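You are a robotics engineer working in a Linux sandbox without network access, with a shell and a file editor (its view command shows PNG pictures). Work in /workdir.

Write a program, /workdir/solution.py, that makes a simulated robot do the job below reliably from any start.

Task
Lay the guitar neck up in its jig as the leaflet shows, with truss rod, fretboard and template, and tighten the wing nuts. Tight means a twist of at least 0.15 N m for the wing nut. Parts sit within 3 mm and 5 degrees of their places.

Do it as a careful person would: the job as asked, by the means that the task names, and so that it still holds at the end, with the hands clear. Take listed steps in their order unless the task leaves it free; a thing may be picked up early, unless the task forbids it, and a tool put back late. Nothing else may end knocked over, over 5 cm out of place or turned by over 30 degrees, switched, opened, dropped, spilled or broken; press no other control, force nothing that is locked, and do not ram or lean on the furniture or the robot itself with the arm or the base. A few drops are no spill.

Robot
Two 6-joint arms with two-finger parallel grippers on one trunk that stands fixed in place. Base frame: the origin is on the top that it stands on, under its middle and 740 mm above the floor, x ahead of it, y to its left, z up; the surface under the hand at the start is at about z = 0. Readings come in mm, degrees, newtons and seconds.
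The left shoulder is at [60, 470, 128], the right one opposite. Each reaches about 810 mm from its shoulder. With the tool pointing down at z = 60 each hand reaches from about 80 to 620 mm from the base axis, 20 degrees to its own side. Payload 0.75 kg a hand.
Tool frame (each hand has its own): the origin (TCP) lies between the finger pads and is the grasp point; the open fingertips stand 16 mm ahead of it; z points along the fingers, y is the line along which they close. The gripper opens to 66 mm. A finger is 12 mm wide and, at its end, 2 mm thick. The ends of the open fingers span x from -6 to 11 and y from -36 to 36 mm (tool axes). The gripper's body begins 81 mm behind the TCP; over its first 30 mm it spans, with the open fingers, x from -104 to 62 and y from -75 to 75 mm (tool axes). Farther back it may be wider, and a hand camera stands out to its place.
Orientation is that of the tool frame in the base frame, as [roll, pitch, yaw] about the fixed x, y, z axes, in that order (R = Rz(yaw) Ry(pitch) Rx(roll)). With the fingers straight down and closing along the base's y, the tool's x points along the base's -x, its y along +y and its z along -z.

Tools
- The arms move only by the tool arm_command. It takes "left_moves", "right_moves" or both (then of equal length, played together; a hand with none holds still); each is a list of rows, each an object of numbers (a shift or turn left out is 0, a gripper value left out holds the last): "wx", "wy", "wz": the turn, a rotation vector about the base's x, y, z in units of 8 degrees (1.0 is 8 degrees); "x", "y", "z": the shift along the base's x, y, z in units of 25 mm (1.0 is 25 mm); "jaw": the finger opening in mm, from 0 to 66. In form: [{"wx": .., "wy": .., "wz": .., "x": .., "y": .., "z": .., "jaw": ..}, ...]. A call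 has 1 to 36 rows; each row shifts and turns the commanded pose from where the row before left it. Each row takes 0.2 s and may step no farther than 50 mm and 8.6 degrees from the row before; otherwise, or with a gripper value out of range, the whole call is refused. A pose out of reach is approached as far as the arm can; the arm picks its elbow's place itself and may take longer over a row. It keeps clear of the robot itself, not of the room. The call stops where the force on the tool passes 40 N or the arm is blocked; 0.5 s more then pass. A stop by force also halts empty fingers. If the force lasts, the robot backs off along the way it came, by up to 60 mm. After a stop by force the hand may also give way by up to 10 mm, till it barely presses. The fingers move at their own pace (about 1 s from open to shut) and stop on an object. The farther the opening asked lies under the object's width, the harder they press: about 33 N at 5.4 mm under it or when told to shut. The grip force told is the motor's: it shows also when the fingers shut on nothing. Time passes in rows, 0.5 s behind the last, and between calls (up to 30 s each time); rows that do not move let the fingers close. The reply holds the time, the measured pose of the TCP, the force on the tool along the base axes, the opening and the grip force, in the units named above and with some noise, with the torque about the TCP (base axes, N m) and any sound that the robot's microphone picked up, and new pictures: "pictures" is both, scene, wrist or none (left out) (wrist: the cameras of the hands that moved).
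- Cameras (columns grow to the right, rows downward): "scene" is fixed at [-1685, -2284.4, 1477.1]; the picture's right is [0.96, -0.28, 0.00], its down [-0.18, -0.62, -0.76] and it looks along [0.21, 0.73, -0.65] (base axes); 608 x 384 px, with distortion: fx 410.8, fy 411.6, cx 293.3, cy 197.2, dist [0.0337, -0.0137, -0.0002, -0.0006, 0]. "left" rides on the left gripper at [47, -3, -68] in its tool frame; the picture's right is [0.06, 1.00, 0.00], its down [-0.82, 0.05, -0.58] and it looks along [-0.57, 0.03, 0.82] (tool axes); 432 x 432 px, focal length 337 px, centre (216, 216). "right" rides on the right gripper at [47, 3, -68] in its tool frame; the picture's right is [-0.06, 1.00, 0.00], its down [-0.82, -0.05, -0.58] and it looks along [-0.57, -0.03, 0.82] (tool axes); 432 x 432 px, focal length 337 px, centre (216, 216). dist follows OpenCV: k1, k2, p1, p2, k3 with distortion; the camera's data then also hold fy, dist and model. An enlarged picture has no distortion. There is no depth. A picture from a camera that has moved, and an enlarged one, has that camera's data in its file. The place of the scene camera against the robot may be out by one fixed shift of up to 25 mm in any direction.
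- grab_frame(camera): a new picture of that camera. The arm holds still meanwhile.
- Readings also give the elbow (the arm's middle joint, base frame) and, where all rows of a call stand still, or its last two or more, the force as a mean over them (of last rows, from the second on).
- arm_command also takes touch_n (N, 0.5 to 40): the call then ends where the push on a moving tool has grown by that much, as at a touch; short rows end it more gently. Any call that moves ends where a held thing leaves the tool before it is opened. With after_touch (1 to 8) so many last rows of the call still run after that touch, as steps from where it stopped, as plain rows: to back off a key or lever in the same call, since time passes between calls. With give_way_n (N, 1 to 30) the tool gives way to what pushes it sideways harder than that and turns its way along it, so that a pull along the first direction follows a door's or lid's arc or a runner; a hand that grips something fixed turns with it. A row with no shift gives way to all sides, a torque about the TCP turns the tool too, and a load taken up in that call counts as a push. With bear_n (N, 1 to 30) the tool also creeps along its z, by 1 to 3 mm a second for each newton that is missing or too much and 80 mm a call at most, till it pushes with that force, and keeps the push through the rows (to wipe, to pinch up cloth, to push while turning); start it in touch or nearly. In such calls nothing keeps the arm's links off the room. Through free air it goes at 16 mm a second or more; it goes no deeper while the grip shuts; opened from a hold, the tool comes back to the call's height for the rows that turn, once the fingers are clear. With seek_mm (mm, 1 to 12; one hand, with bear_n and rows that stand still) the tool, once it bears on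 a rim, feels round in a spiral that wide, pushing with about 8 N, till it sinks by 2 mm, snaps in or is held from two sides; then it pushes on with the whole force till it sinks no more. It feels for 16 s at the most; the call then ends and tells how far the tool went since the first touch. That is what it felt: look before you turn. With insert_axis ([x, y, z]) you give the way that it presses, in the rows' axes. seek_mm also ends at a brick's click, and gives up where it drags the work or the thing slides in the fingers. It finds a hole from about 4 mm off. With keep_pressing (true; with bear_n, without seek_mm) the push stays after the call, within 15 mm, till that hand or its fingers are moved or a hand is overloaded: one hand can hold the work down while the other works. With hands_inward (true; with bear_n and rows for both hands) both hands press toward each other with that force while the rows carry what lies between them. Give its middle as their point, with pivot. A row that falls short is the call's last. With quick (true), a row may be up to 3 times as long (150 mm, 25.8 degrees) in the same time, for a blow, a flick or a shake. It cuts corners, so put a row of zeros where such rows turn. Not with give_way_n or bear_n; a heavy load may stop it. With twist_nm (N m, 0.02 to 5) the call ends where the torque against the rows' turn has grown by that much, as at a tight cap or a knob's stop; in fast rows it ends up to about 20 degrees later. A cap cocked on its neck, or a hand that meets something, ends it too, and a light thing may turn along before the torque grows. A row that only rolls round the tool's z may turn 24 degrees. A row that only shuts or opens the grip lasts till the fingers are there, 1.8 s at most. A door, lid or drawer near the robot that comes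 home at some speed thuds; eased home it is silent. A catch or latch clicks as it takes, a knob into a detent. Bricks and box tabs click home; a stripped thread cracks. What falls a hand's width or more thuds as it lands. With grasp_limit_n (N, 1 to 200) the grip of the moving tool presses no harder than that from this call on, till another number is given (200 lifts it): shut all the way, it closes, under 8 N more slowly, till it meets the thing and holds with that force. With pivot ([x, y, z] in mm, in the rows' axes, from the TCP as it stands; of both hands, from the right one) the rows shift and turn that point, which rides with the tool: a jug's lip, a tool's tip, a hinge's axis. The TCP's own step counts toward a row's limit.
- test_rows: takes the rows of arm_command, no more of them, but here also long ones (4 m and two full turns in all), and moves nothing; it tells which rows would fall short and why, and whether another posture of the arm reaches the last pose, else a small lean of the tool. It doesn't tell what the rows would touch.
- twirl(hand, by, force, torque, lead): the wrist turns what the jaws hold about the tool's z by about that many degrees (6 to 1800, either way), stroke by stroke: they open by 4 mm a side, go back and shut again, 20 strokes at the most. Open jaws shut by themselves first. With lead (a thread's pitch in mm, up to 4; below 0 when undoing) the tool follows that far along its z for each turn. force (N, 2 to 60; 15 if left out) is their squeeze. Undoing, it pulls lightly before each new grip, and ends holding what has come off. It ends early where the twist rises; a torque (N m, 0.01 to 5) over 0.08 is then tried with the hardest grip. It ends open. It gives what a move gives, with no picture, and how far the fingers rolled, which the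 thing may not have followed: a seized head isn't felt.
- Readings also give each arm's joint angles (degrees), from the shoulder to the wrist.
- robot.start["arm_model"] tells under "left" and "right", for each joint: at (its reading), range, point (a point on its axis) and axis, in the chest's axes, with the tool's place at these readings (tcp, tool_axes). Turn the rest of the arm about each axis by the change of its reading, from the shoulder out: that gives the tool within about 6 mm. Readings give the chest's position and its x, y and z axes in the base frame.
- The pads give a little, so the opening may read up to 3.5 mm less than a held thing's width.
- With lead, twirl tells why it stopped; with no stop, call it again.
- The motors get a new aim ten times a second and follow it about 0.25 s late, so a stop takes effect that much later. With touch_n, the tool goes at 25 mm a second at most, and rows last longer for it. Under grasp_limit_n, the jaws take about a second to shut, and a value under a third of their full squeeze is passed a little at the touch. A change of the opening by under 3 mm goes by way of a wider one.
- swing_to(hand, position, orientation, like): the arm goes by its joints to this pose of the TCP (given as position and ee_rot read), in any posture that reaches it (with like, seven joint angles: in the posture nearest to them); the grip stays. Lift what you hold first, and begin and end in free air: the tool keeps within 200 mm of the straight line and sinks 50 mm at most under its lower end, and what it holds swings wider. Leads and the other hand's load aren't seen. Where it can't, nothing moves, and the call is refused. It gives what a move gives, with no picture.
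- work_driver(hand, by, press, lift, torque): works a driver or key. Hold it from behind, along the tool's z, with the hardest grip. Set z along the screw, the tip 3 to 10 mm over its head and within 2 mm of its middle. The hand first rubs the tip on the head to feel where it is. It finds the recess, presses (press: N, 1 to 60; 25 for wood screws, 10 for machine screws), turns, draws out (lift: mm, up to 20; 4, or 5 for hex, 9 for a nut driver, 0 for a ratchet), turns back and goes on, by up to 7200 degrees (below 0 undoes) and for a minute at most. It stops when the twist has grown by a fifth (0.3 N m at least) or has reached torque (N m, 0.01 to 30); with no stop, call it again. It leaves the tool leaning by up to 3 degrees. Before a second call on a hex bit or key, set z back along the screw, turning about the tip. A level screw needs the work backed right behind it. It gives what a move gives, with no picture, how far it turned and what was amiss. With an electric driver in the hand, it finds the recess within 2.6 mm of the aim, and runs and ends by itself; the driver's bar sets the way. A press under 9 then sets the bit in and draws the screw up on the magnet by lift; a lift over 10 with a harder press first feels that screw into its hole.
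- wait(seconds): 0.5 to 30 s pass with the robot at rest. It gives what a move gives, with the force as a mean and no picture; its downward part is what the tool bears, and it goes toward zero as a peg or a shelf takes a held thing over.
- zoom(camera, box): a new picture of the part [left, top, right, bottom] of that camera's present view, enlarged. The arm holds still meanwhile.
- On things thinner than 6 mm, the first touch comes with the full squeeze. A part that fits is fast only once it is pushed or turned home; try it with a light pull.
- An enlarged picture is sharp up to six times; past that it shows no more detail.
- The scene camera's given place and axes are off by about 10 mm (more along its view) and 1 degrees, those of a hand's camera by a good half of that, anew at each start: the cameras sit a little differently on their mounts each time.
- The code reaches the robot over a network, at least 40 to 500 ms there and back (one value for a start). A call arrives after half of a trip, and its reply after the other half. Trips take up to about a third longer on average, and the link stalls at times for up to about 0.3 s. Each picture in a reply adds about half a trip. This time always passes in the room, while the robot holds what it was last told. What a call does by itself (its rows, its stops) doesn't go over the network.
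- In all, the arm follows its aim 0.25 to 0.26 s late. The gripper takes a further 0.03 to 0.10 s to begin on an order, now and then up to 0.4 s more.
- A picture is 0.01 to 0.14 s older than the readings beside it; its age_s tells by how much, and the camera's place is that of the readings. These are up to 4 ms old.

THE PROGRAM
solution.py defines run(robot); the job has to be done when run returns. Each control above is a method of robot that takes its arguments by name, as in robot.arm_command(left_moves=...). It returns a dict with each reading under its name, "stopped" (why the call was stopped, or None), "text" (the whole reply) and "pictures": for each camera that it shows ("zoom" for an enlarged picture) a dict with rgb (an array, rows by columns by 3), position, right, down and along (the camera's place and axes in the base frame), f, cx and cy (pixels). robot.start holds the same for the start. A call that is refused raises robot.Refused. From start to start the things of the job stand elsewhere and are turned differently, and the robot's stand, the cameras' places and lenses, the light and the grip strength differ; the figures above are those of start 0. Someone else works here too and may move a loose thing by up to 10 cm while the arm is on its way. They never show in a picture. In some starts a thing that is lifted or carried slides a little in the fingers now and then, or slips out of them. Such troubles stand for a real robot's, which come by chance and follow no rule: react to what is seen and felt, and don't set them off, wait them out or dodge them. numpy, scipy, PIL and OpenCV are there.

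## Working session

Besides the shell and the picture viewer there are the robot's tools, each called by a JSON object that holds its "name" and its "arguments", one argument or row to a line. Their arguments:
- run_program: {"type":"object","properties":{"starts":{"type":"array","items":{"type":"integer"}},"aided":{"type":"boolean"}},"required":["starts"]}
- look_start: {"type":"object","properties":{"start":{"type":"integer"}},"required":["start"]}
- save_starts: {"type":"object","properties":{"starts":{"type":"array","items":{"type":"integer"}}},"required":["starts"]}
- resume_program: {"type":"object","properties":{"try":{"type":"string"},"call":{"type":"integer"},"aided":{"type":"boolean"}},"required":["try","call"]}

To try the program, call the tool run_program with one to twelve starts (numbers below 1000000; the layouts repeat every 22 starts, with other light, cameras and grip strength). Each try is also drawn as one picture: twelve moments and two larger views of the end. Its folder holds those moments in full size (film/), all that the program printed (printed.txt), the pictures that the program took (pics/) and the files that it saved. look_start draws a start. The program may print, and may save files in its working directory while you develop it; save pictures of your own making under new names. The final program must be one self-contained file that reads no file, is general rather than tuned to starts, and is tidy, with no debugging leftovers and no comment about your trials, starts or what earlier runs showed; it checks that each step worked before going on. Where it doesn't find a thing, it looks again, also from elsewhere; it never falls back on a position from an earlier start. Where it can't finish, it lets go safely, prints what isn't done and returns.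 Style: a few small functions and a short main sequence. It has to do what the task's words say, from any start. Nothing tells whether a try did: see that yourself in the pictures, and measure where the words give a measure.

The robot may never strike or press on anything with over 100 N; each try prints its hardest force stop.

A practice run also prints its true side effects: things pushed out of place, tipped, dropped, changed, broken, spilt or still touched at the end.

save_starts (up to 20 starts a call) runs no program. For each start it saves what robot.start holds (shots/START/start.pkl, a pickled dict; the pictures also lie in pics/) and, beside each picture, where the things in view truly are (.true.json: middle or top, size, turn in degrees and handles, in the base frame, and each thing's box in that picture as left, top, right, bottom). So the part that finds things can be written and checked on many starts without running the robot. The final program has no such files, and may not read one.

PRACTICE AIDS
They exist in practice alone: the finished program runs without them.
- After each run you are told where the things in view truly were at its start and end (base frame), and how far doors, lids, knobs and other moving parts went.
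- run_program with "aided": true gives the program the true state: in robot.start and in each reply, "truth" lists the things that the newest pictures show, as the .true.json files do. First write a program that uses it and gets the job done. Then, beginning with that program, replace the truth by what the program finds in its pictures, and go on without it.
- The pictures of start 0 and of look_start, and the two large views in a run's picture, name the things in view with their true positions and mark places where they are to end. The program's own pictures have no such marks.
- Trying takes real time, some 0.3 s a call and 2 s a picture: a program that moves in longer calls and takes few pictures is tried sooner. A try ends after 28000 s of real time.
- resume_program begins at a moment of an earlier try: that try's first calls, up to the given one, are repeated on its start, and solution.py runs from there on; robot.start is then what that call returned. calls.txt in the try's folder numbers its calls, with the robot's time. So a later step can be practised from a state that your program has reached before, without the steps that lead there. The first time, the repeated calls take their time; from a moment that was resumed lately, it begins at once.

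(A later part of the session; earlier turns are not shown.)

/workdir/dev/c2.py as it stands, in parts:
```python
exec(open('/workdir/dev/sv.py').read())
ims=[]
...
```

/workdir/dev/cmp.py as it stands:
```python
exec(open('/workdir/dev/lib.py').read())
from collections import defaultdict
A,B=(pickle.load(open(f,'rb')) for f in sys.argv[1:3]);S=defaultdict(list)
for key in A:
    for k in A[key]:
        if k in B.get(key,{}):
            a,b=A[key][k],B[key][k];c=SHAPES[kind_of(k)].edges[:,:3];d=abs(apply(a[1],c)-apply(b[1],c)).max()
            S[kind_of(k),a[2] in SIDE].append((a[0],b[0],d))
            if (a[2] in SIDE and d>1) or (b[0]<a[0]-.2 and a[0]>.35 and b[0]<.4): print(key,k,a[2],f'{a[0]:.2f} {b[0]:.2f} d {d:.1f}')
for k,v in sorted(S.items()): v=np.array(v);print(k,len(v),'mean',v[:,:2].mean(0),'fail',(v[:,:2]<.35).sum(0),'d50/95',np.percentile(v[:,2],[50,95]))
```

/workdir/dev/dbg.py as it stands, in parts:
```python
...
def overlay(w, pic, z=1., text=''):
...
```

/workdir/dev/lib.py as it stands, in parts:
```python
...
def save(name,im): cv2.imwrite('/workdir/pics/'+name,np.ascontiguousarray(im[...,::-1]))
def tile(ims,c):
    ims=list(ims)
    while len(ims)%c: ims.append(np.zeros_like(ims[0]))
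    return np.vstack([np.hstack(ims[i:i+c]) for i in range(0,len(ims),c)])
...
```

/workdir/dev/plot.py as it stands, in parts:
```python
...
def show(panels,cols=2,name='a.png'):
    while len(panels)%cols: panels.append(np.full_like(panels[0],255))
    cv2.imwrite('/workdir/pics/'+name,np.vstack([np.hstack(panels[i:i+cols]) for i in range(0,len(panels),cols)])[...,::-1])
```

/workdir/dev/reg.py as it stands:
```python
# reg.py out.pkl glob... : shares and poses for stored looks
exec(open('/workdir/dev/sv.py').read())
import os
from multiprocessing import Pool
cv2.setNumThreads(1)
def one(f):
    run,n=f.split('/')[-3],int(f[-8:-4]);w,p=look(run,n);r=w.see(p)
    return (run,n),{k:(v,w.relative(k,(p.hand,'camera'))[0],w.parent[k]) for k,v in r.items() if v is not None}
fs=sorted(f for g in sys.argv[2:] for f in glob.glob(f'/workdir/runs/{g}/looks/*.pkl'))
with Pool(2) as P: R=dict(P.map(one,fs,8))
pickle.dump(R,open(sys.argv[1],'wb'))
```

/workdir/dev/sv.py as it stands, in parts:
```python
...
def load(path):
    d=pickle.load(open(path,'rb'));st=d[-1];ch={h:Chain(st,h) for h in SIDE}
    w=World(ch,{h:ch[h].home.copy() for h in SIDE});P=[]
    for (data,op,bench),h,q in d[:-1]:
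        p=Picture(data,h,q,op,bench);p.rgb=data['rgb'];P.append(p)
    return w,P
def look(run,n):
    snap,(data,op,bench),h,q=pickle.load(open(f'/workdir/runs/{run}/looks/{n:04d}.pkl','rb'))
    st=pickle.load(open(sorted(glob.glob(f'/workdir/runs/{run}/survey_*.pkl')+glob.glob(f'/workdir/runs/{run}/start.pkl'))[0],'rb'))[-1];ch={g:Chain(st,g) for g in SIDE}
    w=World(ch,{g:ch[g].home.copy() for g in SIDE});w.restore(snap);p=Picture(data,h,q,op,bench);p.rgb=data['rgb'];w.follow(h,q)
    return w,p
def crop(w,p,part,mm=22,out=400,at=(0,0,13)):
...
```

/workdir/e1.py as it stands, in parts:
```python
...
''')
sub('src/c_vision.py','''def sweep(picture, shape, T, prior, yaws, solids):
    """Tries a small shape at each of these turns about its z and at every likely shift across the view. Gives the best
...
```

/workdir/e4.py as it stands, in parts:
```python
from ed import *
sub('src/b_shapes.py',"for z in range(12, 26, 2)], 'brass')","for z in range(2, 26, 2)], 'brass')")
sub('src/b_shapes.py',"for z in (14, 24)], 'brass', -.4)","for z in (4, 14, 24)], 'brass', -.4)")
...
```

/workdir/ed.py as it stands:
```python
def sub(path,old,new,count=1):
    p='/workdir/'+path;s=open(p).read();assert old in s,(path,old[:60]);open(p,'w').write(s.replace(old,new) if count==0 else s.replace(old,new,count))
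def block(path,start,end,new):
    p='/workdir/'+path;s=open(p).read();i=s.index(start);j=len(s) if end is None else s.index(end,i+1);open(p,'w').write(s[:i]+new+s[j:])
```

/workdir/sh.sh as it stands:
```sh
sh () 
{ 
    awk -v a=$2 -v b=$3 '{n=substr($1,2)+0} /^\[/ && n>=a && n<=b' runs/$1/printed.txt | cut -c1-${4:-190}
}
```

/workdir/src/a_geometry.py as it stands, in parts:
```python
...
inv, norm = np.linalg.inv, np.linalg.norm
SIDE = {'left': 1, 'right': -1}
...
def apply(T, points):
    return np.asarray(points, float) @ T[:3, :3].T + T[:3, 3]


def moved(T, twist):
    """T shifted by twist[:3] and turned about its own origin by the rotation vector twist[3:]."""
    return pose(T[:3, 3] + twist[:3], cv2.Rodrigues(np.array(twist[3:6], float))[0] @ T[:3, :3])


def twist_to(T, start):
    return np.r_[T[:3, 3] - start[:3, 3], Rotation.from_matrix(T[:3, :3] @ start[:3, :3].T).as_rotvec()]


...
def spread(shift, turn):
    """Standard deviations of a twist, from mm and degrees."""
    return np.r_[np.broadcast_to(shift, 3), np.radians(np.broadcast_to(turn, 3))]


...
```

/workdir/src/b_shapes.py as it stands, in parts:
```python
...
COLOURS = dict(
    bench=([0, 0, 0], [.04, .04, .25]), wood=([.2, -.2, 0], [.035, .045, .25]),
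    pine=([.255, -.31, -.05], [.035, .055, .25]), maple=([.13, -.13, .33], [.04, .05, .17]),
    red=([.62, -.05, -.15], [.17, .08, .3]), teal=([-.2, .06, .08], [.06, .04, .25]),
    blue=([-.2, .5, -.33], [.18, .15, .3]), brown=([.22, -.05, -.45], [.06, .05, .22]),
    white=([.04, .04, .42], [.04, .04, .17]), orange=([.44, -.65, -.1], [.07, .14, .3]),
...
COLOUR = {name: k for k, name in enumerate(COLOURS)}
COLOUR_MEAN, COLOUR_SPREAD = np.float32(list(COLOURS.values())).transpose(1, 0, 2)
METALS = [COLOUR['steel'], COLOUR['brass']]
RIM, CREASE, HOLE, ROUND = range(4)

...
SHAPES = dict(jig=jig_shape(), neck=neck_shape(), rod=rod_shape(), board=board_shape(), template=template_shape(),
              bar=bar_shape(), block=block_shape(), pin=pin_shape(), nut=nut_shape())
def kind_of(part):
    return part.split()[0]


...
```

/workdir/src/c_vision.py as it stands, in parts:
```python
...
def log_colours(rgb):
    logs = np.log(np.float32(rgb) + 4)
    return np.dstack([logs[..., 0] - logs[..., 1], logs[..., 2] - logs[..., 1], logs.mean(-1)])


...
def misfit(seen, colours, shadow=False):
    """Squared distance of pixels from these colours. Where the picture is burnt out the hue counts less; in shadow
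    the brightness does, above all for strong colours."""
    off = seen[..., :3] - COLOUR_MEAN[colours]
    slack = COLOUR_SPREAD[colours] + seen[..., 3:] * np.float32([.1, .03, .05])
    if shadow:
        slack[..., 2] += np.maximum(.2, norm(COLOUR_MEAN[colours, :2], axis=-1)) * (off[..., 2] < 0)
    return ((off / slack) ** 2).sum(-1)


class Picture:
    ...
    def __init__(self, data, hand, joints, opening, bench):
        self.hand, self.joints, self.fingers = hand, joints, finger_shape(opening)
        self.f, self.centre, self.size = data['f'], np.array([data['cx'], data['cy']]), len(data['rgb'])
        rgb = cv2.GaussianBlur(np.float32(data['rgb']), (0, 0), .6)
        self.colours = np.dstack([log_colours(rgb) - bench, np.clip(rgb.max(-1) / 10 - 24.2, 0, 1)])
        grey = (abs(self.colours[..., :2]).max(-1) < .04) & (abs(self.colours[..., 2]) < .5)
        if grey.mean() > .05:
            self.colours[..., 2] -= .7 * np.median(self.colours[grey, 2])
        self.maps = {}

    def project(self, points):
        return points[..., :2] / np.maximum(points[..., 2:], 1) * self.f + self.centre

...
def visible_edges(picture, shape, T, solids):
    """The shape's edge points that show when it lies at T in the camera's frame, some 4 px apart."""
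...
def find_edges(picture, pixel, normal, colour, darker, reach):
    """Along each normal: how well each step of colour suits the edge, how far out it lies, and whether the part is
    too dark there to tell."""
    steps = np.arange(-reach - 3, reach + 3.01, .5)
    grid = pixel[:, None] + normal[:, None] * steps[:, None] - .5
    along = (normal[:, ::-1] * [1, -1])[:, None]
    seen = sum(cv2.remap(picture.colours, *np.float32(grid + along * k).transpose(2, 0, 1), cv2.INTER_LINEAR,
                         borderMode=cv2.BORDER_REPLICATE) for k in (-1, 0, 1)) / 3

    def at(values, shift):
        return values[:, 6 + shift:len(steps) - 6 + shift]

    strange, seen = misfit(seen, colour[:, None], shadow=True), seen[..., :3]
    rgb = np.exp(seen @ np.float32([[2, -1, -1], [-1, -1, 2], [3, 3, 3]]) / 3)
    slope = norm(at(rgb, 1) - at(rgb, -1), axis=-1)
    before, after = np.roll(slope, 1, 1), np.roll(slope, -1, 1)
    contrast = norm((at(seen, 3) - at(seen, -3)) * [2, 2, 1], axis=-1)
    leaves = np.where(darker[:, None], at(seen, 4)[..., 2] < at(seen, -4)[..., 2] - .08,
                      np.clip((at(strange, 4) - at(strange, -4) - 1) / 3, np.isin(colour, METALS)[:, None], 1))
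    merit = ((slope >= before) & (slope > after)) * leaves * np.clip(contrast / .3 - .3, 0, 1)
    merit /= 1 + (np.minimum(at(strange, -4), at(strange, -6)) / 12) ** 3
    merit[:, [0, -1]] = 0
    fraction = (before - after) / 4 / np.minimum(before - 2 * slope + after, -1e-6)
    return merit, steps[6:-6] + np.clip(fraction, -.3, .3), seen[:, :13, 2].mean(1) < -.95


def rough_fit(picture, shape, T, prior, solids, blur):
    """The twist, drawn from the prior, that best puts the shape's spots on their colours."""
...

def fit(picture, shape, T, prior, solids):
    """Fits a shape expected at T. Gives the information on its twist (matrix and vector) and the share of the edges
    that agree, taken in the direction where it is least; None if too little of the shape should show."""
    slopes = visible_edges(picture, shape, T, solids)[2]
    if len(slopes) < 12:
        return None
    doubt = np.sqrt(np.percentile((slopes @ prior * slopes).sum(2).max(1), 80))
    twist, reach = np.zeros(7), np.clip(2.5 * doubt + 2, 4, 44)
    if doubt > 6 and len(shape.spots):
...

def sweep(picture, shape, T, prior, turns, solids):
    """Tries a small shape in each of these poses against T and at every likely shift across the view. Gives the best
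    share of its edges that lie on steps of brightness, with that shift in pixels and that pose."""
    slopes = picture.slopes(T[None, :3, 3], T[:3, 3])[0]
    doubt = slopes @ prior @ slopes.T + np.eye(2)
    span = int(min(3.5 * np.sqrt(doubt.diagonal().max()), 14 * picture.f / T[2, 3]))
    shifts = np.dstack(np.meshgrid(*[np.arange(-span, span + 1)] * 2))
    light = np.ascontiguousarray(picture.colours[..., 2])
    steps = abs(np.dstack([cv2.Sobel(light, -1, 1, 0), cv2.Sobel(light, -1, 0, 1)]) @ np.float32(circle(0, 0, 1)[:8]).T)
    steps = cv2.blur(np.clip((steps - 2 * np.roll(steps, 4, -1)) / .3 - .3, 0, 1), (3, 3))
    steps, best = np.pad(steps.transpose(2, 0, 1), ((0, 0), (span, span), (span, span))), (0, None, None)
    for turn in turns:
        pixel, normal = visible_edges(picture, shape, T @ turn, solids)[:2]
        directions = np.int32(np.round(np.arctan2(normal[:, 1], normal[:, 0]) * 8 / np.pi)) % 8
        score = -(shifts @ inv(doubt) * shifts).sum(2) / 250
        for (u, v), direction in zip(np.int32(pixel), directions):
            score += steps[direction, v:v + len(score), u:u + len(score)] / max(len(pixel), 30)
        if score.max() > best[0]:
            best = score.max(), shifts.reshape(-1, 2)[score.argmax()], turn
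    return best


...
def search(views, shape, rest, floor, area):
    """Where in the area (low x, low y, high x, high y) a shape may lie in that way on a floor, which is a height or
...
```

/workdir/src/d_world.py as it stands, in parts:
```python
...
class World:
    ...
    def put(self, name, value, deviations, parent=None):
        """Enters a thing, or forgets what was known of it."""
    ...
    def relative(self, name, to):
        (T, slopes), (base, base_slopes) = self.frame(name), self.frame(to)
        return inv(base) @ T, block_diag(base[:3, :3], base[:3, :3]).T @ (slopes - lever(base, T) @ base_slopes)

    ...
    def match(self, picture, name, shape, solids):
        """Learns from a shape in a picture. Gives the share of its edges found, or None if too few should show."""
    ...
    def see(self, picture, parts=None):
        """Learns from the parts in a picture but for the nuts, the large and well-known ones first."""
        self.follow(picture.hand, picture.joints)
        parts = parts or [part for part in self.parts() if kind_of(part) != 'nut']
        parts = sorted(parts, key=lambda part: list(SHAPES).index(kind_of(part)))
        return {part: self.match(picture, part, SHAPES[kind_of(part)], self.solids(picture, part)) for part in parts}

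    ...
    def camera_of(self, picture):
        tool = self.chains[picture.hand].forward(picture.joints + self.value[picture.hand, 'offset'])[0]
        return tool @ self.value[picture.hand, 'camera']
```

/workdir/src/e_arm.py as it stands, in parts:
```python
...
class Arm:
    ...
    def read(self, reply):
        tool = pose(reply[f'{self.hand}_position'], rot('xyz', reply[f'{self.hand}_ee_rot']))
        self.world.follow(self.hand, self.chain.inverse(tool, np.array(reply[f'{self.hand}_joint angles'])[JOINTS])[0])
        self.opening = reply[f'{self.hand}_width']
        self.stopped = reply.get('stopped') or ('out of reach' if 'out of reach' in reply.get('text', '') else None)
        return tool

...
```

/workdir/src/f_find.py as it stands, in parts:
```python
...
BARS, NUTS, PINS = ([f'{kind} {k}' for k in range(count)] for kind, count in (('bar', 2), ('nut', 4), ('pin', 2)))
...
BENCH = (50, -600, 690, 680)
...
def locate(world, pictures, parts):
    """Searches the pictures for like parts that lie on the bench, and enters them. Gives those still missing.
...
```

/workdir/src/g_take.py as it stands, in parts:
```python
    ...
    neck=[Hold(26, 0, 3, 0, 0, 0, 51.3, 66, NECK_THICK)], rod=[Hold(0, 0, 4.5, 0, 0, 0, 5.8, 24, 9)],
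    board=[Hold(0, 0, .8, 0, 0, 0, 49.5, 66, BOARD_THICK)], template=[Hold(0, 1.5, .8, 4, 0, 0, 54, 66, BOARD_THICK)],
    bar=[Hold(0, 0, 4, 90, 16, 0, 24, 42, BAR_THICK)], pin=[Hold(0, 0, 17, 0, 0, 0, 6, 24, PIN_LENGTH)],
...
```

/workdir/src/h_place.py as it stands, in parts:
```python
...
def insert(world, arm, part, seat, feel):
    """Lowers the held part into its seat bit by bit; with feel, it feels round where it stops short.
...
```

```bash
cd /workdir && cp -r src src_bak_023 && cat > dev/c4.py <<'E'
exec(open('/workdir/dev/sv.py').read())
w,P=load(sys.argv[1])
for p in P[::3]: w.match(p,p.hand,p.fingers,[])
for parts in [['jig'],['neck'],['board'],['rod']]: locate(w,P,parts)
views=[(p,w.camera_of(p)) for p in P]
sc,T=search(views,SHAPES['template'],np.eye(4),12,BENCH)[0]
w.put('template',T,spread([6,6,.1],[.03,.03,4]))
ims=[]
for p in P:
    s=w.see(p,['template'])['template']
    print(p.hand,s)
    if s is not None: ims.append(crop(w,p,'template',110,480,(0,0,0)))
save('a.png',tile(ims,3))
E
OMP_NUM_THREADS=1 python3 dev/c4.py runs/023_start4/survey_22.pkl
```

```text
left None
left None
left None
left None
left None
right 0.10434987502843801
right 0.03545365621370086
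right 0.06564680953846498
right None
right None
```

View /workdir/pics/a.png

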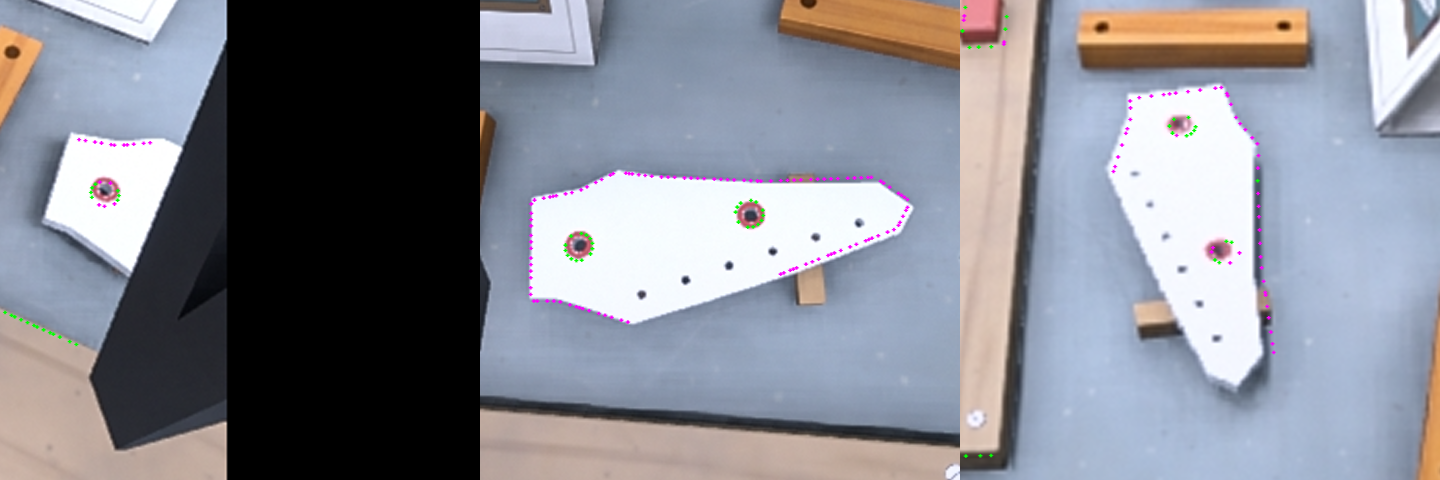

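```bash
cd /workdir && cat >> dev/c4.py <<'E'
print(P[0].raw if hasattr(P[0],'raw') else '')
for p in P[5:8]:
    for pt in [(-40,10,6),(0,-5,6),(40,10,6),(0,45,-12),(0,-50,-12)]:
        u=np.int32(p.project(apply(w.relative('template',(p.hand,'camera'))[0],pt)))
        if (u>0).all() and (u<432).all(): c=p.colours[u[1],u[0]];print(pt,p.rgb[u[1],u[0]],c,misfit(c,COLOUR['white'],True))
d=pickle.load(open(sys.argv[1],'rb'));print(d[0][0][2],d[6][0][2])
E
OMP_NUM_THREADS=1 python3 dev/c4.py runs/023_start4/survey_22.pkl | tail -18
```

```text
left None
left None
left None
left None
left None
right 0.10434987502843801
right 0.03545365621370086
right 0.06564680953846498
right None
right None

(0, -50, -12) [40 43 53] [ 0.02  0.06 -1.2   0.  ] 19.5283
(0, -50, -12) [35 37 45] [ 0.04  0.05 -1.36  0.  ] 23.064482
(0, -50, -12) [23 26 33] [-0.    0.07 -1.72  0.  ] 35.48408
[-0.1   0.03  5.04] [-0.09  0.13  5.19]
```

```bash
cd /workdir && sed -i 's/^for p in P\[5:8\]:/for p in P[5:8]:\n    w.follow(p.hand,p.joints)/' dev/c4.py && OMP_NUM_THREADS=1 python3 dev/c4.py runs/023_start4/survey_22.pkl | tail -16
```

```text
right None
right None

(-40, 10, 6) [250 252 255] [ 0.08 -0.11  0.4   0.24] 10.630261
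(0, -50, -12) [37 38 45] [ 0.06  0.02 -1.3   0.  ] 22.061827
(-40, 10, 6) [247 253 255] [ 0.07 -0.12  0.42  1.  ] 5.24809
(0, -5, 6) [248 253 255] [ 0.07 -0.12  0.42  1.  ] 5.2517066
(40, 10, 6) [246 252 254] [ 0.07 -0.12  0.42  1.  ] 5.3190565
(0, 45, -12) [139 153 176] [-0.    0.01 -0.05  0.  ] 3.4313583
(0, -50, -12) [148 163 185] [-0. -0.  0.  0.] 3.7898002
(-40, 10, 6) [249 251 254] [ 0.08 -0.12  0.36  1.  ] 5.0828805
(0, -5, 6) [247 250 255] [ 0.08 -0.11  0.35  1.  ] 4.6310434
(40, 10, 6) [245 249 255] [ 0.07 -0.11  0.35  1.  ] 4.406286
(0, 45, -12) [167 184 209] [-0.   -0.    0.06  0.  ] 3.2461104
(0, -50, -12) [164 181 207] [-0.01  0.    0.05  0.  ] 3.4331965
[-0.1   0.03  5.04] [-0.09  0.13  5.19]
```

```bash
cd /workdir && . ./sh.sh; sh 023_start20 86 146 230
```

```text
[86 139s] look left jig:0.64 neck:0.97 rod:0.98 board:0.87 template:0.28 bar 0:0.77 bar 1:0.70
[86 139s]     TRUE rod [318.0, 5.0, 34.0] yaw -90.0 tilt 0 z [30.0, 39.0] est (326.0,11.1,30.1 yaw -89.77 tilt 0.77)
[86 139s] found at rod [ 0.    0.02  0.26 -0.02 -0.73  0.11]
[86 139s] SEATED rod True [ 0.35 -0.15  0.04  0.   -0.02  0.35]
[86 139s] CHECKPOINT rod cpu 38
[86 139s] plan pin 0 (315.3,-469.6,9.0 yaw 95.09 tilt 0.00) None
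[86 139s] plan pin 0 (315.3,-469.6,9.0 yaw 95.09 tilt 0.00) ('right', 6, '(1.0,0.0,33.5 yaw 0.00 tilt 0.00)', '(170.0,0.0,0.0 yaw 0.00 tilt 0.00)')
[89 144s] look right jig:0.93 neck:1.00 rod:1.00 board:0.50 template:1.00 bar 1:1.00 block:1.00 pin 1:1.00
[89 144s]     TRUE block [326.0, -471.0, 9.0] yaw -85.0 tilt 0 z [0.0, 18.0] est (334.9,-467.0,-0.0 yaw 95.25 tilt 0.00)
[90 147s] jaw 24 tool [ 316.54 -466.24  150.66] give [ 1.63  2.58  0.93  0.16 -0.2  -0.02] F [3.9, 1.8, 1.6] M [-0.06, 0.1, -0.03] w 24.2
[92 148s] look right jig:1.00 neck:0.81 block:1.00 pin 0:1.00 pin 1:1.00
[92 148s]     TRUE block [326.0, -471.0, 9.0] yaw -85.0 tilt 0 z [0.0, 18.0] est (334.9,-467.1,-0.0 yaw 95.22 tilt 0.00)
[96 155s] settle right [-0.01  0.74 -0.5   0.06 -0.    0.23] lag [-0.25 -0.06 -0.07 -0.33  0.33 -0.06]
[97 157s] lower 14.1 tool [ 312.76 -467.88   42.17] give [-0.23  0.59 -0.53  0.26 -0.07 -0.13] F [0.0, 0.1, 2.2] M [-0.03, 0.05, -0.05] w 24.2
[97 157s] close in True [ 0.09  0.06 -0.36 -0.1   0.16 -0.34]
[98 158s] jaw 0 tool [ 311.96 -467.95   41.42] give [-1.03  0.49 -1.23  0.22  0.33 -0.14] F [-1.1, -0.2, 2.1] M [0.0, -0.07, 0.05] w 4.6
[99 160s] lift 45.0 tool [ 314.03 -467.4    88.16] give [-5.17  2.15 -9.06  0.18  1.49  0.28] F [-0.3, 0.9, -3.9] M [-0.03, -0.06, -0.05] w 4.6
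[99 160s] TAKEN pin 0
[103 166s] look right pin 0:0.73 pin 0 in hand moved [-0.73 -0.07  1.44  0.17 -1.99  0.  ]
[103 166s]     TRUE pin 0 [159.0, -4.0, 54.0] yaw 0.0 tilt 1 z [41.0, 67.0] est (168.8,-2.2,34.3 yaw -0.00 tilt 1.71)
[104 168s] settle right [ 0.54  0.59  5.7   0.48 -0.25 -0.13] lag [-0.25  0.59 -0.02 -0.2   0.17 -0.25]
[105 169s] lower 5.3 tool [170.56  -0.49  32.15] give [-0.39  0.14  0.61 -0.    0.   -0.1 ] F [0.8, 0.1, 2.3] M [-0.08, -0.01, 0.06] w 4.6
[106 171s] jaw 24 tool [170.46  -0.88  30.71] give [-0.48 -0.24 -0.8  -0.2   0.   -0.2 ] F [-0.8, -1.3, 1.5] M [0.03, 0.0, 0.04] w 23.2
[107 173s] lift 45.0 tool [169.85   1.38  75.99] give [ -4.84  -2.67 -15.34  -1.88   0.75   0.14] F [-0.2, 1.3, -3.0] M [0.06, 0.03, 0.04] w 23.2
[108 174s] SET DOWN pin 0 (169.0,-0.8,0.0 yaw 0.00 tilt 0.00) wanted (170.0,0.0,0.0 yaw 0.00 tilt 0.00)
[109 174s] look right pin 0:1.00
[109 174s]     TRUE pin 0 [159.0, -2.0, 13.0] yaw 1.0 tilt 0 z [0.0, 26.0] est (167.2,-0.0,-0.0 yaw 0.03 tilt 0.00)
[109 174s] plan pin 0 (167.2,-0.0,-0.0 yaw 0.03 tilt 0.00) ('left', 6, '(-0.0,-1.0,33.5 yaw -90.00 tilt 0.00)', '(341.5,220.1,29.0 yaw 120.12 tilt 0.08)')
[112 180s] look left pin 0:0.41
[112 180s]     TRUE pin 0 [159.0, -2.0, 13.0] yaw 1.0 tilt 0 z [0.0, 26.0] est (167.7,-1.0,-0.0 yaw -0.01 tilt 0.00)
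[113 182s] jaw 24 tool [163.87   0.57 148.01] give [-3.3   1.46 -1.99  0.35  0.43  0.09] F [-2.3, 8.0, -2.3] M [-0.04, -0.08, 0.05] w 24.5
[115 183s] look left pin 0:0.62
[115 183s]     TRUE pin 0 [159.0, -2.0, 13.0] yaw 1.0 tilt 0 z [0.0, 26.0] est (167.0,-1.8,-0.0 yaw -0.01 tilt 0.01)
[119 190s] settle left [-0.56  0.21  0.31  0.11  0.08 -0.11] lag [-0.29  0.37  0.24 -0.1  -0.12 -0.32]
[120 192s] lower 13.3 tool [166.73  -2.91  34.31] give [-0.49 -0.12  0.2   0.14  0.07  0.16] F [0.8, -1.8, 2.7] M [0.08, -0.04, 0.02] w 24.5
[120 192s] close in True [ 0.08  0.34  0.81 -0.05 -0.07  0.17]
[121 194s] jaw 0 tool [166.13  -2.3   32.77] give [-1.08  0.47 -1.3   0.33  0.29  0.17] F [-1.4, 0.8, 2.4] M [-0.08, -0.05, 0.06] w 4.5
[122 196s] lift 45.0 tool [167.12  -2.73  76.61] give [ -3.11   4.4  -17.     2.53   0.67   0.04] F [0.5, 0.8, -4.0] M [-0.07, -0.05, -0.05] w 4.5
[122 196s] TAKEN pin 0
[126 200s] look left jig:0.37 neck:1.00 rod:0.56 board:0.74 pin 0:1.00 pin 0 in hand moved [-2.58  0.33  1.18 -0.96 -6.32 -0.04]
[126 200s]     TRUE pin 0 [336.0, 217.0, 84.0] yaw 121.0 tilt 1 z [71.0, 97.0] est (344.5,222.9,65.6 yaw 120.13 tilt 6.63)
[127 202s] settle left [-0.96 -0.52 -2.02  0.19  0.34  0.07] lag [-0.41  0.04  0.24 -0.18 -0.16 -0.47]
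[128 202s] look left jig:0.40 neck:1.00 rod:0.66 board:0.93 pin 0:0.79 pin 0 in hand moved [-0.45  0.08  0.78 -0.14 -0.08 -0.01]
[128 202s]     TRUE pin 0 [336.0, 216.0, 65.0] yaw 121.0 tilt 6 z [52.0, 79.0] est (343.0,220.7,45.4 yaw 120.08 tilt 0.49)
[129 202s] look left jig:1.00 neck:1.00 rod:0.46 pin 0:1.00 pin 0 in hand moved [-0.97  0.12  2.02 -0.05  0.33 -0.01]
[129 202s]     TRUE pin 0 [334.0, 216.0, 63.0] yaw 121.0 tilt 6 z [50.0, 76.0] est (342.3,221.6,41.0 yaw 120.16 tilt 0.30)
[134 211s] settle left [-0.62 -1.21  1.18  0.15  0.16 -0.06] lag [-0.33  0.12  0.25 -0.23 -0.15 -0.26]
[135 213s] lower 6.8 tool [342.52 220.81  73.21] give [ 0.16 -0.42 -0.39  0.2   0.22 -0.02] F [1.2, 0.6, 3.4] M [0.02, 0.06, -0.04] w 4.5
[136 214s] lower 5.8 tool [342.19 220.78  69.54] give [-0.12 -0.43  1.67  0.26  0.14  0.09] F [0.6, 0.7, 6.7] M [0.08, 0.09, -0.09] w 4.5
[137 215s] lower 2.7 tool [342.48 220.37  69.25] give [ 0.18 -0.84  4.1   0.09  0.03  0.12] F [0.0, 2.1, 12.4] M [0.12, 0.19, -0.02] w 4.5
[137 215s] INSERT pin 0 True [ 0.27  0.37  1.77  0.03 -0.01  0.08]
[138 216s] jaw 24 tool [341.54 219.69  64.9 ] give [-0.71 -1.55 -0.2   0.11  0.52  0.27] F [0.6, -1.7, 2.8] M [0.08, 0.05, 0.03] w 23.4
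[139 218s] lift 45.0 tool [342.93 218.64 111.88] give [ -4.64   0.39 -11.38   1.16   1.96   0.1 ] F [1.4, 0.2, -4.1] M [-0.1, -0.05, -0.05] w 23.4
[142 221s] look left jig:0.87 neck:1.00 rod:1.00 board:1.00 pin 0:0.16
[142 221s] relook left pin 0:0.18
[142 221s]     TRUE pin 0 [402.0, 261.0, 3.0] yaw 179.0 tilt 90 z [-1.0, 7.0] est (341.0,219.8,29.2 yaw 120.13 tilt 0.06)
[144 224s] look left jig:0.84 neck:1.00 rod:0.25 pin 0:0.13
[144 224s] relook left pin 0:0.20
[144 224s]     TRUE pin 0 [402.0, 261.0, 3.0] yaw 179.0 tilt 90 z [-1.0, 7.0] est (340.9,219.9,29.2 yaw 120.15 tilt 0.07)
[146 227s] look left jig:0.92 neck:1.00 rod:0.69 board:0.82 pin 0:0.25
[146 227s] relook left pin 0:0.24
[146 227s]     TRUE pin 0 [402.0, 261.0, 3.0] yaw 179.0 tilt 90 z [-1.0, 7.0] est (340.9,219.6,29.2 yaw 120.13 tilt 0.09)
[146 227s] SEATED pin 0 False [0. 0. 0. 0. 0. 0.]
[146 227s] MISHAP Mishap does not lie right in fit_in < persist < fit_each < run < <module> < _run_code < _run_module_as_main
[146 227s] VISIT pin 0 False
```

```bash
cd /workdir && cat > dev/c5.py <<'E'
exec(open('/workdir/dev/sv.py').read())
ims=[]
for a in sys.argv[1:]:
    run,n=a.split(':');w,p=look(run,int(n));part=[k for k in PINS if w.parent[k] in SIDE][0]
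    ims.append(crop(w,p,part,16,360));w.see(p);ims.append(crop(w,p,part,16,360))
save('a.png',tile(ims,4))
E
OMP_NUM_THREADS=1 python3 dev/c5.py 023_start20:103 023_start20:126 023_start20:128 023_start20:129
```

```text
(no output)
```

View /workdir/pics/a.png

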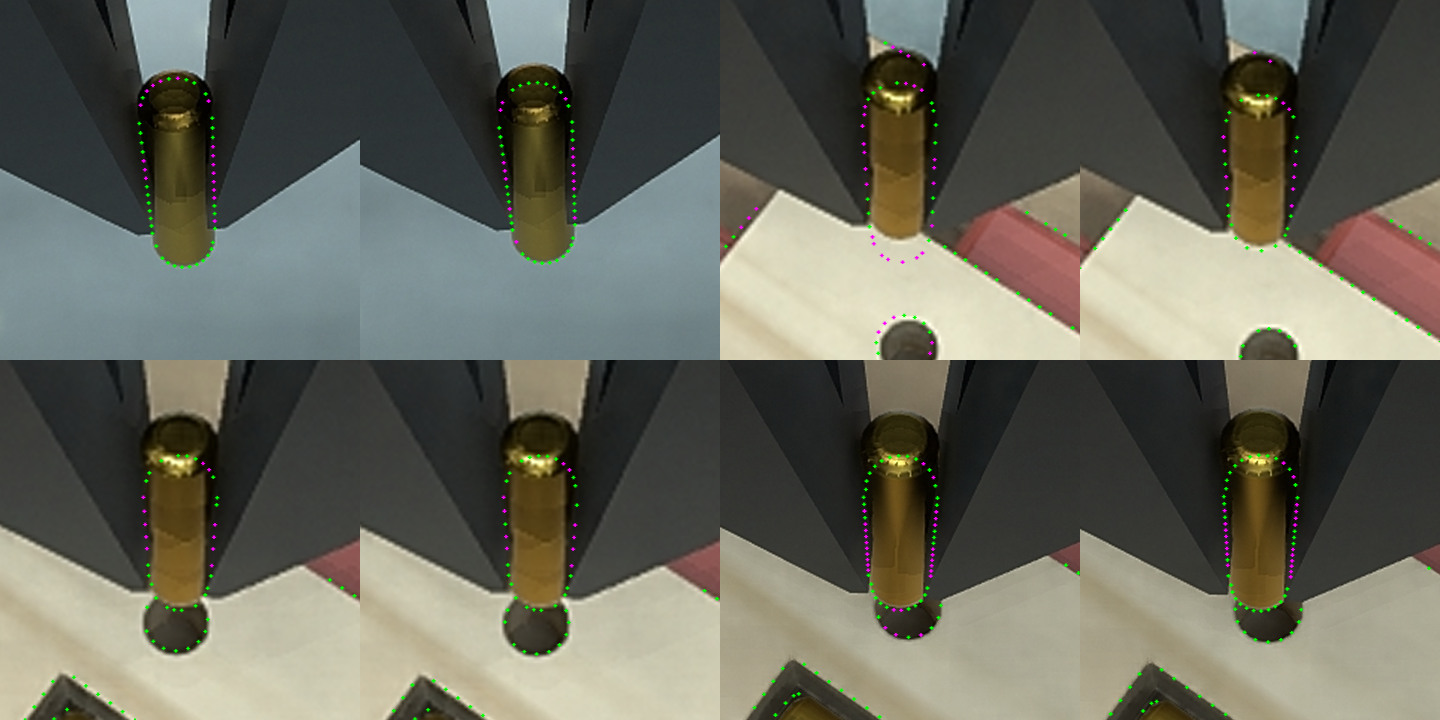

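```bash
cd /workdir && cat > /tmp/e.py <<'E'
import sys; sys.path.insert(0,'/workdir')
from ed import *
V='src/c_vision.py'
sub(V,"slack = COLOUR_SPREAD[colours] + seen[..., 3:] * np.float32([.1, .03, .05])","slack = COLOUR_SPREAD[colours] + seen[..., 3:] * np.float32([[.1, .03, .05], [0, .07, 0]])[0]")
sub(V,"slack = COLOUR_SPREAD[colours] + seen[..., 3:] * np.float32([[.1, .03, .05], [0, .07, 0]])[0]","slack = COLOUR_SPREAD[colours] + seen[..., 3:] @ np.float32([[.1, .03, .05], [0, .07, 0]])")
sub(V,"        self.colours = np.dstack([log_colours(rgb) - bench, np.clip(rgb.max(-1) / 10 - 24.2, 0, 1)])\n",
"""        burnt = np.clip(np.dstack([rgb.max(-1), rgb[..., 2]]) / 10 - 24.2, 0, 1)
        self.colours = np.dstack([log_colours(rgb) - bench, burnt])
""")
sub(V,"""    leaves = np.where(darker[:, None], at(seen, 4)[..., 2] < at(seen, -4)[..., 2] - .08,
                      np.clip((at(strange, 4) - at(strange, -4) - 1) / 3, np.isin(colour, METALS)[:, None], 1))
""","""    leaves = np.where((darker | (colour == COLOUR['white']))[:, None], at(seen, 4)[..., 2] < at(seen, -4)[..., 2] - .08,
                      np.clip((at(strange, 4) - at(strange, -4) - 1) / 3, SHINE[colour, None], 1))
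""")
sub('src/b_shapes.py',"METALS = [COLOUR['steel'], COLOUR['brass']]\n","SHINE = np.array([dict(steel=1, brass=.4).get(name, 0) for name in COLOURS])     # how far any edge may be theirs\n")
block(V,"def fit(picture","def sweep(",'''def edge_fit(picture, shape, T, prior, solids, twist, reach):
    """Draws the shape, from that twist on, to the edges within reach. Gives how well it ends up on them, then as fit."""
    twist = np.r_[twist, 0]                     # the seventh unknown is by how many px all edges seem to swell
    stiffness = block_diag(inv(prior), 6)
    for reach in np.geomspace(reach, 3, 2 + int(np.log2(reach / 3))).round():
        pixel, normal, both_ways, colour, darker = visible_edges(picture, shape, moved(T, twist), solids)
        if len(pixel) < 12:
            return -1, None
        merit, offset, covered = find_edges(picture, pixel, normal, colour, darker, reach)
        slopes, rows = np.c_[np.einsum('ni,nij->nj', normal, both_ways), ~darker], np.arange(len(pixel))
        offset += (slopes[:, :6] @ twist[:6])[:, None]
        for width in np.geomspace(reach / 1.5, reach / 4, 4):
            weight = merit / (1 + ((offset - (slopes @ twist)[:, None]) / width) ** 2) ** 2
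            pick = weight.argmax(1)
            matrix, vector = (slopes.T * weight[rows, pick]) @ slopes, slopes.T @ (weight * offset)[rows, pick]
            twist = np.linalg.solve(matrix + stiffness, vector)
    agree = (merit[rows, pick] > .15) & (abs(offset[rows, pick] - slopes @ twist) < 1.5)
    if (agree | ~covered).sum() < 12:
        return -1, None
    floor = 2 * np.einsum('nij,nik->jk', both_ways, both_ways) / len(pixel) + 1e-3 * np.eye(6)
    share = eigvalsh(*(slopes[k, :6].T @ slopes[k, :6] + floor for k in (agree, agree | ~covered)))[0]
    share = min(share, agree.mean() * 2)
    swell = matrix[:6, 6] / (matrix[6, 6] + stiffness[6, 6])
    worth = agree.mean() + share / 2 - min(twist @ stiffness @ twist / 300, .5)
    return worth, (matrix[:6, :6] - np.outer(swell, matrix[6, :6]), vector[:6] - swell * vector[6], share)


def fit(picture, shape, T, prior, solids):
    """Fits a shape expected at T. Gives the information on its twist (matrix and vector) and the share of the edges
    that agree, taken in the direction where it is least; None if too little of the shape should show."""
    slopes = visible_edges(picture, shape, T, solids)[2]
    if len(slopes) < 12:
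        return None
    doubt = np.sqrt(np.percentile((slopes @ prior * slopes).sum(2).max(1), 80))
    starts = [(np.zeros(6), np.clip(2.5 * doubt + 2, 4, 44))]
    if doubt > 6 and len(shape.spots):
        starts = [(np.zeros(6), 12), (rough_fit(picture, shape, T, prior, solids, doubt * 1.5), 12)]
    return max((edge_fit(picture, shape, T, prior, solids, *start) for start in starts), key=lambda end: end[0])[1]


''')
E
python3 /tmp/e.py && python3 - <<'E'
import cv2,numpy as np
a=np.zeros((10,10,5),np.float32)
try: print(cv2.remap(a,*np.float32(np.ones((2,3,3))),cv2.INTER_LINEAR,borderMode=cv2.BORDER_REPLICATE).shape)
except Exception as e: print(e)
print(cv2.__version__)
E
grep -n METALS src/*.py dev/dbg.py; OMP_NUM_THREADS=1 python3 dev/c4.py runs/023_start4/survey_22.pkl | head -10;OMP_NUM_THREADS=1 python3 dev/c4.py runs/023_start4/survey_44.pkl | head -10
```

```text
(3, 3, 5)
4.12.0
left None
left None
left None
left None
left None
right 0.9999999999999921
right 0.9999999999999992
right 0.9999999999999994
right None
right None
left None
left None
left None
left None
left None
right 0.999999999999987
right None
right 0.9999999999999989
right None
right 0.42026142431912733
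```

```bash
cd /workdir && (OMP_NUM_THREADS=1 python3 dev/reg.py /tmp/E.pkl '022_*' '019_start[03]' > /tmp/regE.txt 2>&1; python3 dev/cmp.py /tmp/D.pkl /tmp/E.pkl) | tail -60; . ./sh.sh; sh 023_start14 316 345 200
```

```text
('019_start0', 99) rod left 0.91 0.75 d 2.8
('019_start0', 171) pin 1 left 0.86 0.86 d 1.1
('019_start3', 68) rod left 0.87 0.86 d 1.5
('019_start3', 97) rod left 0.99 1.00 d 7.7
('019_start3', 130) rod left 1.00 1.00 d 7.4
('019_start3', 183) pin 0 left 0.80 0.68 d 1.5
('019_start3', 212) pin 1 right 1.00 1.00 d 1.5
('022_start1', 305) bar 0 left 0.97 0.97 d 1.4
('022_start1', 355) bar 1 left 0.13 0.35 d 1.7
('022_start1', 358) bar 1 left 0.12 0.36 d 1.8
('022_start1', 368) bar 1 left 0.13 0.40 d 1.8
('022_start1', 371) bar 1 left 0.03 0.40 d 1.8
('022_start1', 391) template neck 0.39 0.10 d 0.0
('022_start12', 106) pin 1 block 1.00 0.37 d 0.3
('022_start19', 71) rod left 1.00 1.00 d 3.9
('022_start19', 127) pin 0 left 0.81 0.80 d 3.0
('022_start19', 130) pin 0 left 0.83 0.86 d 1.0
('022_start19', 137) pin 0 left 0.67 0.71 d 1.1
('022_start19', 139) pin 0 left 0.79 0.35 d 0.5
('022_start21', 152) pin 1 right 0.86 0.87 d 1.3
('022_start21', 175) bar 1 None 0.70 0.36 d 0.0
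('022_start21', 228) template right 0.31 0.45 d 1.6
('bar', False) 515 mean [0.79 0.79] fail [61 61] d50/95 [0.   0.02]
('bar', True) 62 mean [0.81 0.84] fail [8 4] d50/95 [0.   1.72]
('block', False) 73 mean [0.83 0.83] fail [9 9] d50/95 [0.01 0.05]
('block', True) 4 mean [1. 1.] fail [0 0] d50/95 [0.04 0.07]
('board', False) 373 mean [0.87 0.87] fail [12 11] d50/95 [0.   0.02]
('board', True) 40 mean [0.92 0.92] fail [0 0] d50/95 [0.   0.01]
('jig', False) 579 mean [0.76 0.76] fail [60 60] d50/95 [0.   0.03]
('neck', False) 399 mean [0.84 0.85] fail [26 26] d50/95 [0.   0.04]
('neck', True) 33 mean [0.91 0.91] fail [0 0] d50/95 [0.   0.03]
('pin', False) 80 mean [0.94 0.91] fail [1 1] d50/95 [0.04 0.22]
('pin', True) 43 mean [0.89 0.83] fail [0 0] d50/95 [0.25 1.47]
('rod', False) 107 mean [0.84 0.84] fail [8 7] d50/95 [0.  0.3]
('rod', True) 45 mean [0.93 0.92] fail [1 1] d50/95 [0.   3.67]
('template', False) 115 mean [0.8  0.85] fail [11  9] d50/95 [0.01 0.04]
('template', True) 16 mean [0.74 0.76] fail [1 0] d50/95 [0.02 0.59]
[316 520s] jaw 0 tool [ 578.9  -241.58   20.38] give [-0.74  0.41 -0.78  0.16  0.11 -0.41] F [0.6, -1.0, 4.5] M [-0.18, 0.16, 0.0] w 22.8
[317 522s] lift 45.0 tool [ 579.02 -241.85   61.85] give [ -6.37   1.3  -21.55  -0.51   2.49  -0.03] F [0.1, 0.0, -3.2] M [0.04, -0.11, -0.02] w 22.8
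[317 522s] TAKEN bar 0
[321 528s] look right jig:1.00 neck:1.00 board:0.89 bar 0:0.06 bar 0 in hand moved [-0.02 -0.   -0.04 -0.   -0.01  0.  ]
[321 528s] relook right bar 0:0.47 bar 0 in hand moved [-23.49   0.32  16.62  -0.31   4.72  -0.49]
[321 528s]     TRUE bar 0 [366.0, 73.0, 108.0] yaw 90.0 tilt 0 z [99.0, 116.0] est (393.6,75.4,95.5 yaw 90.59 tilt 4.96)
[323 532s] settle right [-0.17  0.03 -3.36 -0.31  0.29 -0.15] lag [-0.13  0.67  0.31  0.05  0.02 -0.16]
[324 532s] look right jig:0.10 neck:0.90 board:0.91 bar 0:0.36 bar 0 in hand moved [ 0.46 -0.04 -0.24  0.05 -0.04 -0.02]
[324 532s]     TRUE bar 0 [337.0, 71.0, 92.0] yaw 89.0 tilt 5 z [79.0, 104.0] est (364.8,72.8,82.3 yaw 89.90 tilt 0.29)
[325 532s] look right neck:0.89 board:0.94 bar 0:0.38 bar 0 in hand moved [ 0.15  0.02 -0.02 -0.01 -0.15  0.03]
[325 532s]     TRUE bar 0 [337.0, 71.0, 92.0] yaw 89.0 tilt 5 z [79.0, 104.0] est (364.7,72.7,81.9 yaw 89.89 tilt 0.44)
[328 538s] settle right [ 0.12 -0.02  0.68  0.05  0.16  0.01] lag [-0.2   0.36  0.65 -0.07 -0.16  0.03]
[329 540s] lower 7.5 tool [311.94  73.48  92.7 ] give [-0.26  1.08  3.32 -0.03 -0.58  0.09] F [0.4, 3.3, 7.5] M [-0.14, 0.0, -0.07] w 22.8
[330 541s] lower 1.9 tool [311.92  73.5   92.74] give [-0.25  1.08  5.18  0.13 -0.38  0.02] F [-0.6, -1.0, 6.3] M [-0.13, -0.04, -0.05] w 22.8
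[330 541s] INSERT bar 0 False [-0.89 -0.1  27.91  0.47  0.1  -0.04]
[331 543s] lift 25.0 tool [311.6   73.53 113.99] give [ -3.43  -0.44 -21.02  -2.02   0.63   0.18] F [-0.5, -1.5, -3.5] M [0.09, -0.09, 0.04] w 22.8
[332 543s] look right jig:0.12 neck:0.79 board:0.83 bar 0:0.24 bar 0 in hand moved [ 0.    0.   -0.01  0.   -0.    0.  ]
[332 543s] relook right bar 0:0.29 bar 0 in hand moved [0. 0. 0. 0. 0. 0.]
[332 543s]     TRUE bar 0 [337.0, 71.0, 104.0] yaw 89.0 tilt 4 z [91.0, 116.0] est (364.4,73.3,94.1 yaw 89.81 tilt 0.34)
[333 546s] settle right [ 0.95 -0.02  1.48  0.45 -0.28 -0.32] lag [-0.17  0.6   0.4   0.15  0.09 -0.54]
[334 546s] look right jig:0.03 neck:0.95 board:0.96 bar 0:0.19 bar 0 in hand moved [-0.    0.    0.01  0.   -0.    0.  ]
[334 546s] relook right bar 0:0.32 bar 0 in hand moved [0. 0. 0. 0. 0. 0.]
[334 546s]     TRUE bar 0 [336.0, 70.0, 87.0] yaw 89.0 tilt 4 z [75.0, 99.0] est (363.8,72.2,77.4 yaw 90.00 tilt 0.58)
[335 546s] look right jig:0.00 neck:0.87 board:0.91 bar 0:0.19 bar 0 in hand moved [-0.  0.  0.  0. -0.  0.]
[335 546s] relook right bar 0:0.33 bar 0 in hand moved [0. 0. 0. 0. 0. 0.]
[335 546s]     TRUE bar 0 [336.0, 70.0, 87.0] yaw 89.0 tilt 4 z [75.0, 99.0] est (363.6,72.2,77.1 yaw 90.01 tilt 0.61)
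[340 558s] settle right [-0.17  0.81  0.56  0.17 -0.02 -0.09] lag [-0.31  0.63 -0.    0.22  0.29 -0.45]
[341 559s] lower 7.4 tool [311.81  72.19  92.73] give [-0.51  0.26  3.22 -0.01 -0.49 -0.09] F [-0.2, 4.2, 7.7] M [-0.14, 0.05, -0.07] w 22.8
[342 560s] lower 2.0 tool [311.92  72.48  92.73] give [-0.41  0.57  5.21  0.07 -0.49 -0.03] F [0.3, 0.8, 8.2] M [-0.18, 0.04, -0.05] w 22.8
[343 577s] NOTE arm_command None the right tool went since the first touch: [0.4, 0.2, 0.0]
[343 577s] SOUGHT tool [312.49  72.8   92.64] give [0. 0. 0. 0. 0. 0.] F [-0.4, 3.8, 10.0] M [-0.17, 0.09, -0.15] w 22.8
[343 577s] INSERT bar 0 False [-0.25  0.6  28.14  0.83  0.5  -0.18]
[344 579s] lift 25.0 tool [313.87  70.85 107.56] give [ -1.62  -2.33 -28.66  -2.36   1.27   0.11] F [-0.2, 0.9, -4.1] M [0.07, -0.08, -0.03] w 22.8
[345 579s] look right jig:0.15 neck:0.65 board:0.91 bar 0:0.29 bar 0 in hand moved [ 0.    0.   -0.01  0.   -0.    0.  ]
[345 579s] relook right bar 0:0.26 bar 0 in hand moved [0. 0. 0. 0. 0. 0.]
[345 579s]     TRUE bar 0 [339.0, 69.0, 97.0] yaw 89.0 tilt 4 z [85.0, 110.0] est (366.4,70.6,87.5 yaw 89.51 tilt 0.22)
```

```bash
cd /workdir && . ./sh.sh; sh 019_start3 97 97; sh 019_start3 130 130; sh 022_start19 71 71; cat > dev/c6.py <<'E'
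exec(open('/workdir/dev/sv.py').read())
ims=[]
old=edge_fit
def ef(p,sh,T,pr,so,tw,re):
    r=old(p,sh,T,pr,so,tw,re)
    if sh is SHAPES[kind_of(part)] and r[1]: print('  start',tw[:3],re,'worth %.2f share %.2f'%(r[0],r[1][2]),np.linalg.solve(r[1][0]+inv(pr),r[1][1])*[1,1,1,57,57,57])
    return r
edge_fit=ef
for a in sys.argv[1:]:
    run,n=a.split(':');w,p=look(run,int(n));part=[k for k in w.parts() if w.parent[k] in SIDE][0];print(a,part);v=w.value[part]
    r=w.see(p);print(r[part],twist_to(w.value[part],v)*[1,1,1,57,57,57]);ims.append(overlay(w,p,1.1,a,parts=[part]))
save('a.png',tile(ims,3))
E
OMP_NUM_THREADS=1 python3 dev/c6.py 019_start3:97 019_start3:130 022_start19:71 023_start14:321 022_start1:337 022_start1:355
```

```text
[97 181s] look left jig:0.85 neck:1.00 rod:1.00 rod in hand moved [-0.24  0.18  0.72 -0.57 -1.33  0.12]
[97 181s]     TRUE rod [369.0, 153.0, 81.0] yaw -90.0 tilt 1 z [72.0, 91.0] est (365.5,156.1,76.8 yaw -89.89 tilt 0.50)
[130 234s] look left jig:0.83 neck:1.00 rod:1.00 rod in hand moved [-0.36  0.18  0.61 -0.57 -1.04  0.19]
[130 234s]     TRUE rod [367.0, 154.0, 82.0] yaw -90.0 tilt 2 z [72.0, 92.0] est (364.6,156.0,77.4 yaw -89.90 tilt 1.20)
[71 126s] look left jig:0.46 neck:1.00 rod:0.91 board:0.93 rod in hand moved [-0.18  0.09 -1.49 -1.55 -0.09 -0.26]
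[71 126s]     TRUE rod [421.0, 134.0, 56.0] yaw -91.0 tilt 1 z [49.0, 62.0] est (424.9,132.7,51.3 yaw -91.61 tilt 0.94)
019_start3:97 rod
  start [0. 0. 0.] 12 worth 1.45 share 1.00 [ 0.18 -0.33  0.76 -1.46  0.31  0.38]
  start [-0.12  1.34  1.44] 12 worth 1.40 share 0.99 [-0.21  0.2  -0.35  0.75 -0.13 -0.24]
0.9999999999999994 [-0.23  0.18  0.72 -0.57 -1.44  0.14]
019_start3:130 rod
  start [0. 0. 0.] 12 worth 1.43 share 1.00 [ 0.17 -0.33  0.75 -1.06  0.29  0.43]
  start [-0.08  0.73  1.35] 12 worth 1.42 share 1.00 [-0.26  0.31 -0.55  0.99 -0.29 -0.22]
0.9999999999999992 [-0.36  0.17  0.61 -0.56 -1.06  0.19]
022_start19:71 rod
  start [0. 0. 0.] 12 worth 1.42 share 1.00 [ 0.13  0.05 -0.07 -0.79  0.06 -0.21]
  start [ 0.25 -3.52 -0.12] 12 worth 1.39 share 1.00 [ 0.09  0.85 -1.14 -0.01  1.52  0.73]
0.9999999999999987 [-0.17  0.12 -0.28  0.03 -0.82 -0.2 ]
023_start14:321 bar 0
  start [0. 0. 0.] 12 worth 1.49 share 1.00 [-0.12  0.36 -0.38  0.14 -0.49 -0.54]
  start [0.18 1.55 0.04] 12 worth 0.81 share 0.06 [ 0.04  0.63  0.43  0.36 -0.23  0.09]
0.9999999999999993 [-0.09 -0.12 -0.56  0.7   0.18 -0.17]
022_start1:337 bar 1
  start [0. 0. 0.] 12 worth 1.42 share 1.00 [-0.06  2.01 -1.77  0.85  0.35  0.18]
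  start [-0.26  1.01  0.08] 12 worth 1.42 share 1.00 [-0.05  2.01 -1.76  0.85  0.35  0.18]
0.9999999999999987 [-0.65 -0.03 -2.7  -0.32  0.87 -0.06]
022_start1:355 bar 1
  start [0. 0. 0.] 12 worth 0.68 share 0.35 [-0.07 -0.56  1.1   0.99 -0.12  0.24]
  start [-0.21  1.54  1.1 ] 12 worth 0.50 share 0.13 [-0.09 -0.56  0.22  1.12  0.02  0.24]
0.3547333044183362 [-0.19 -0.05  1.21  0.04  0.99  0.26]
```

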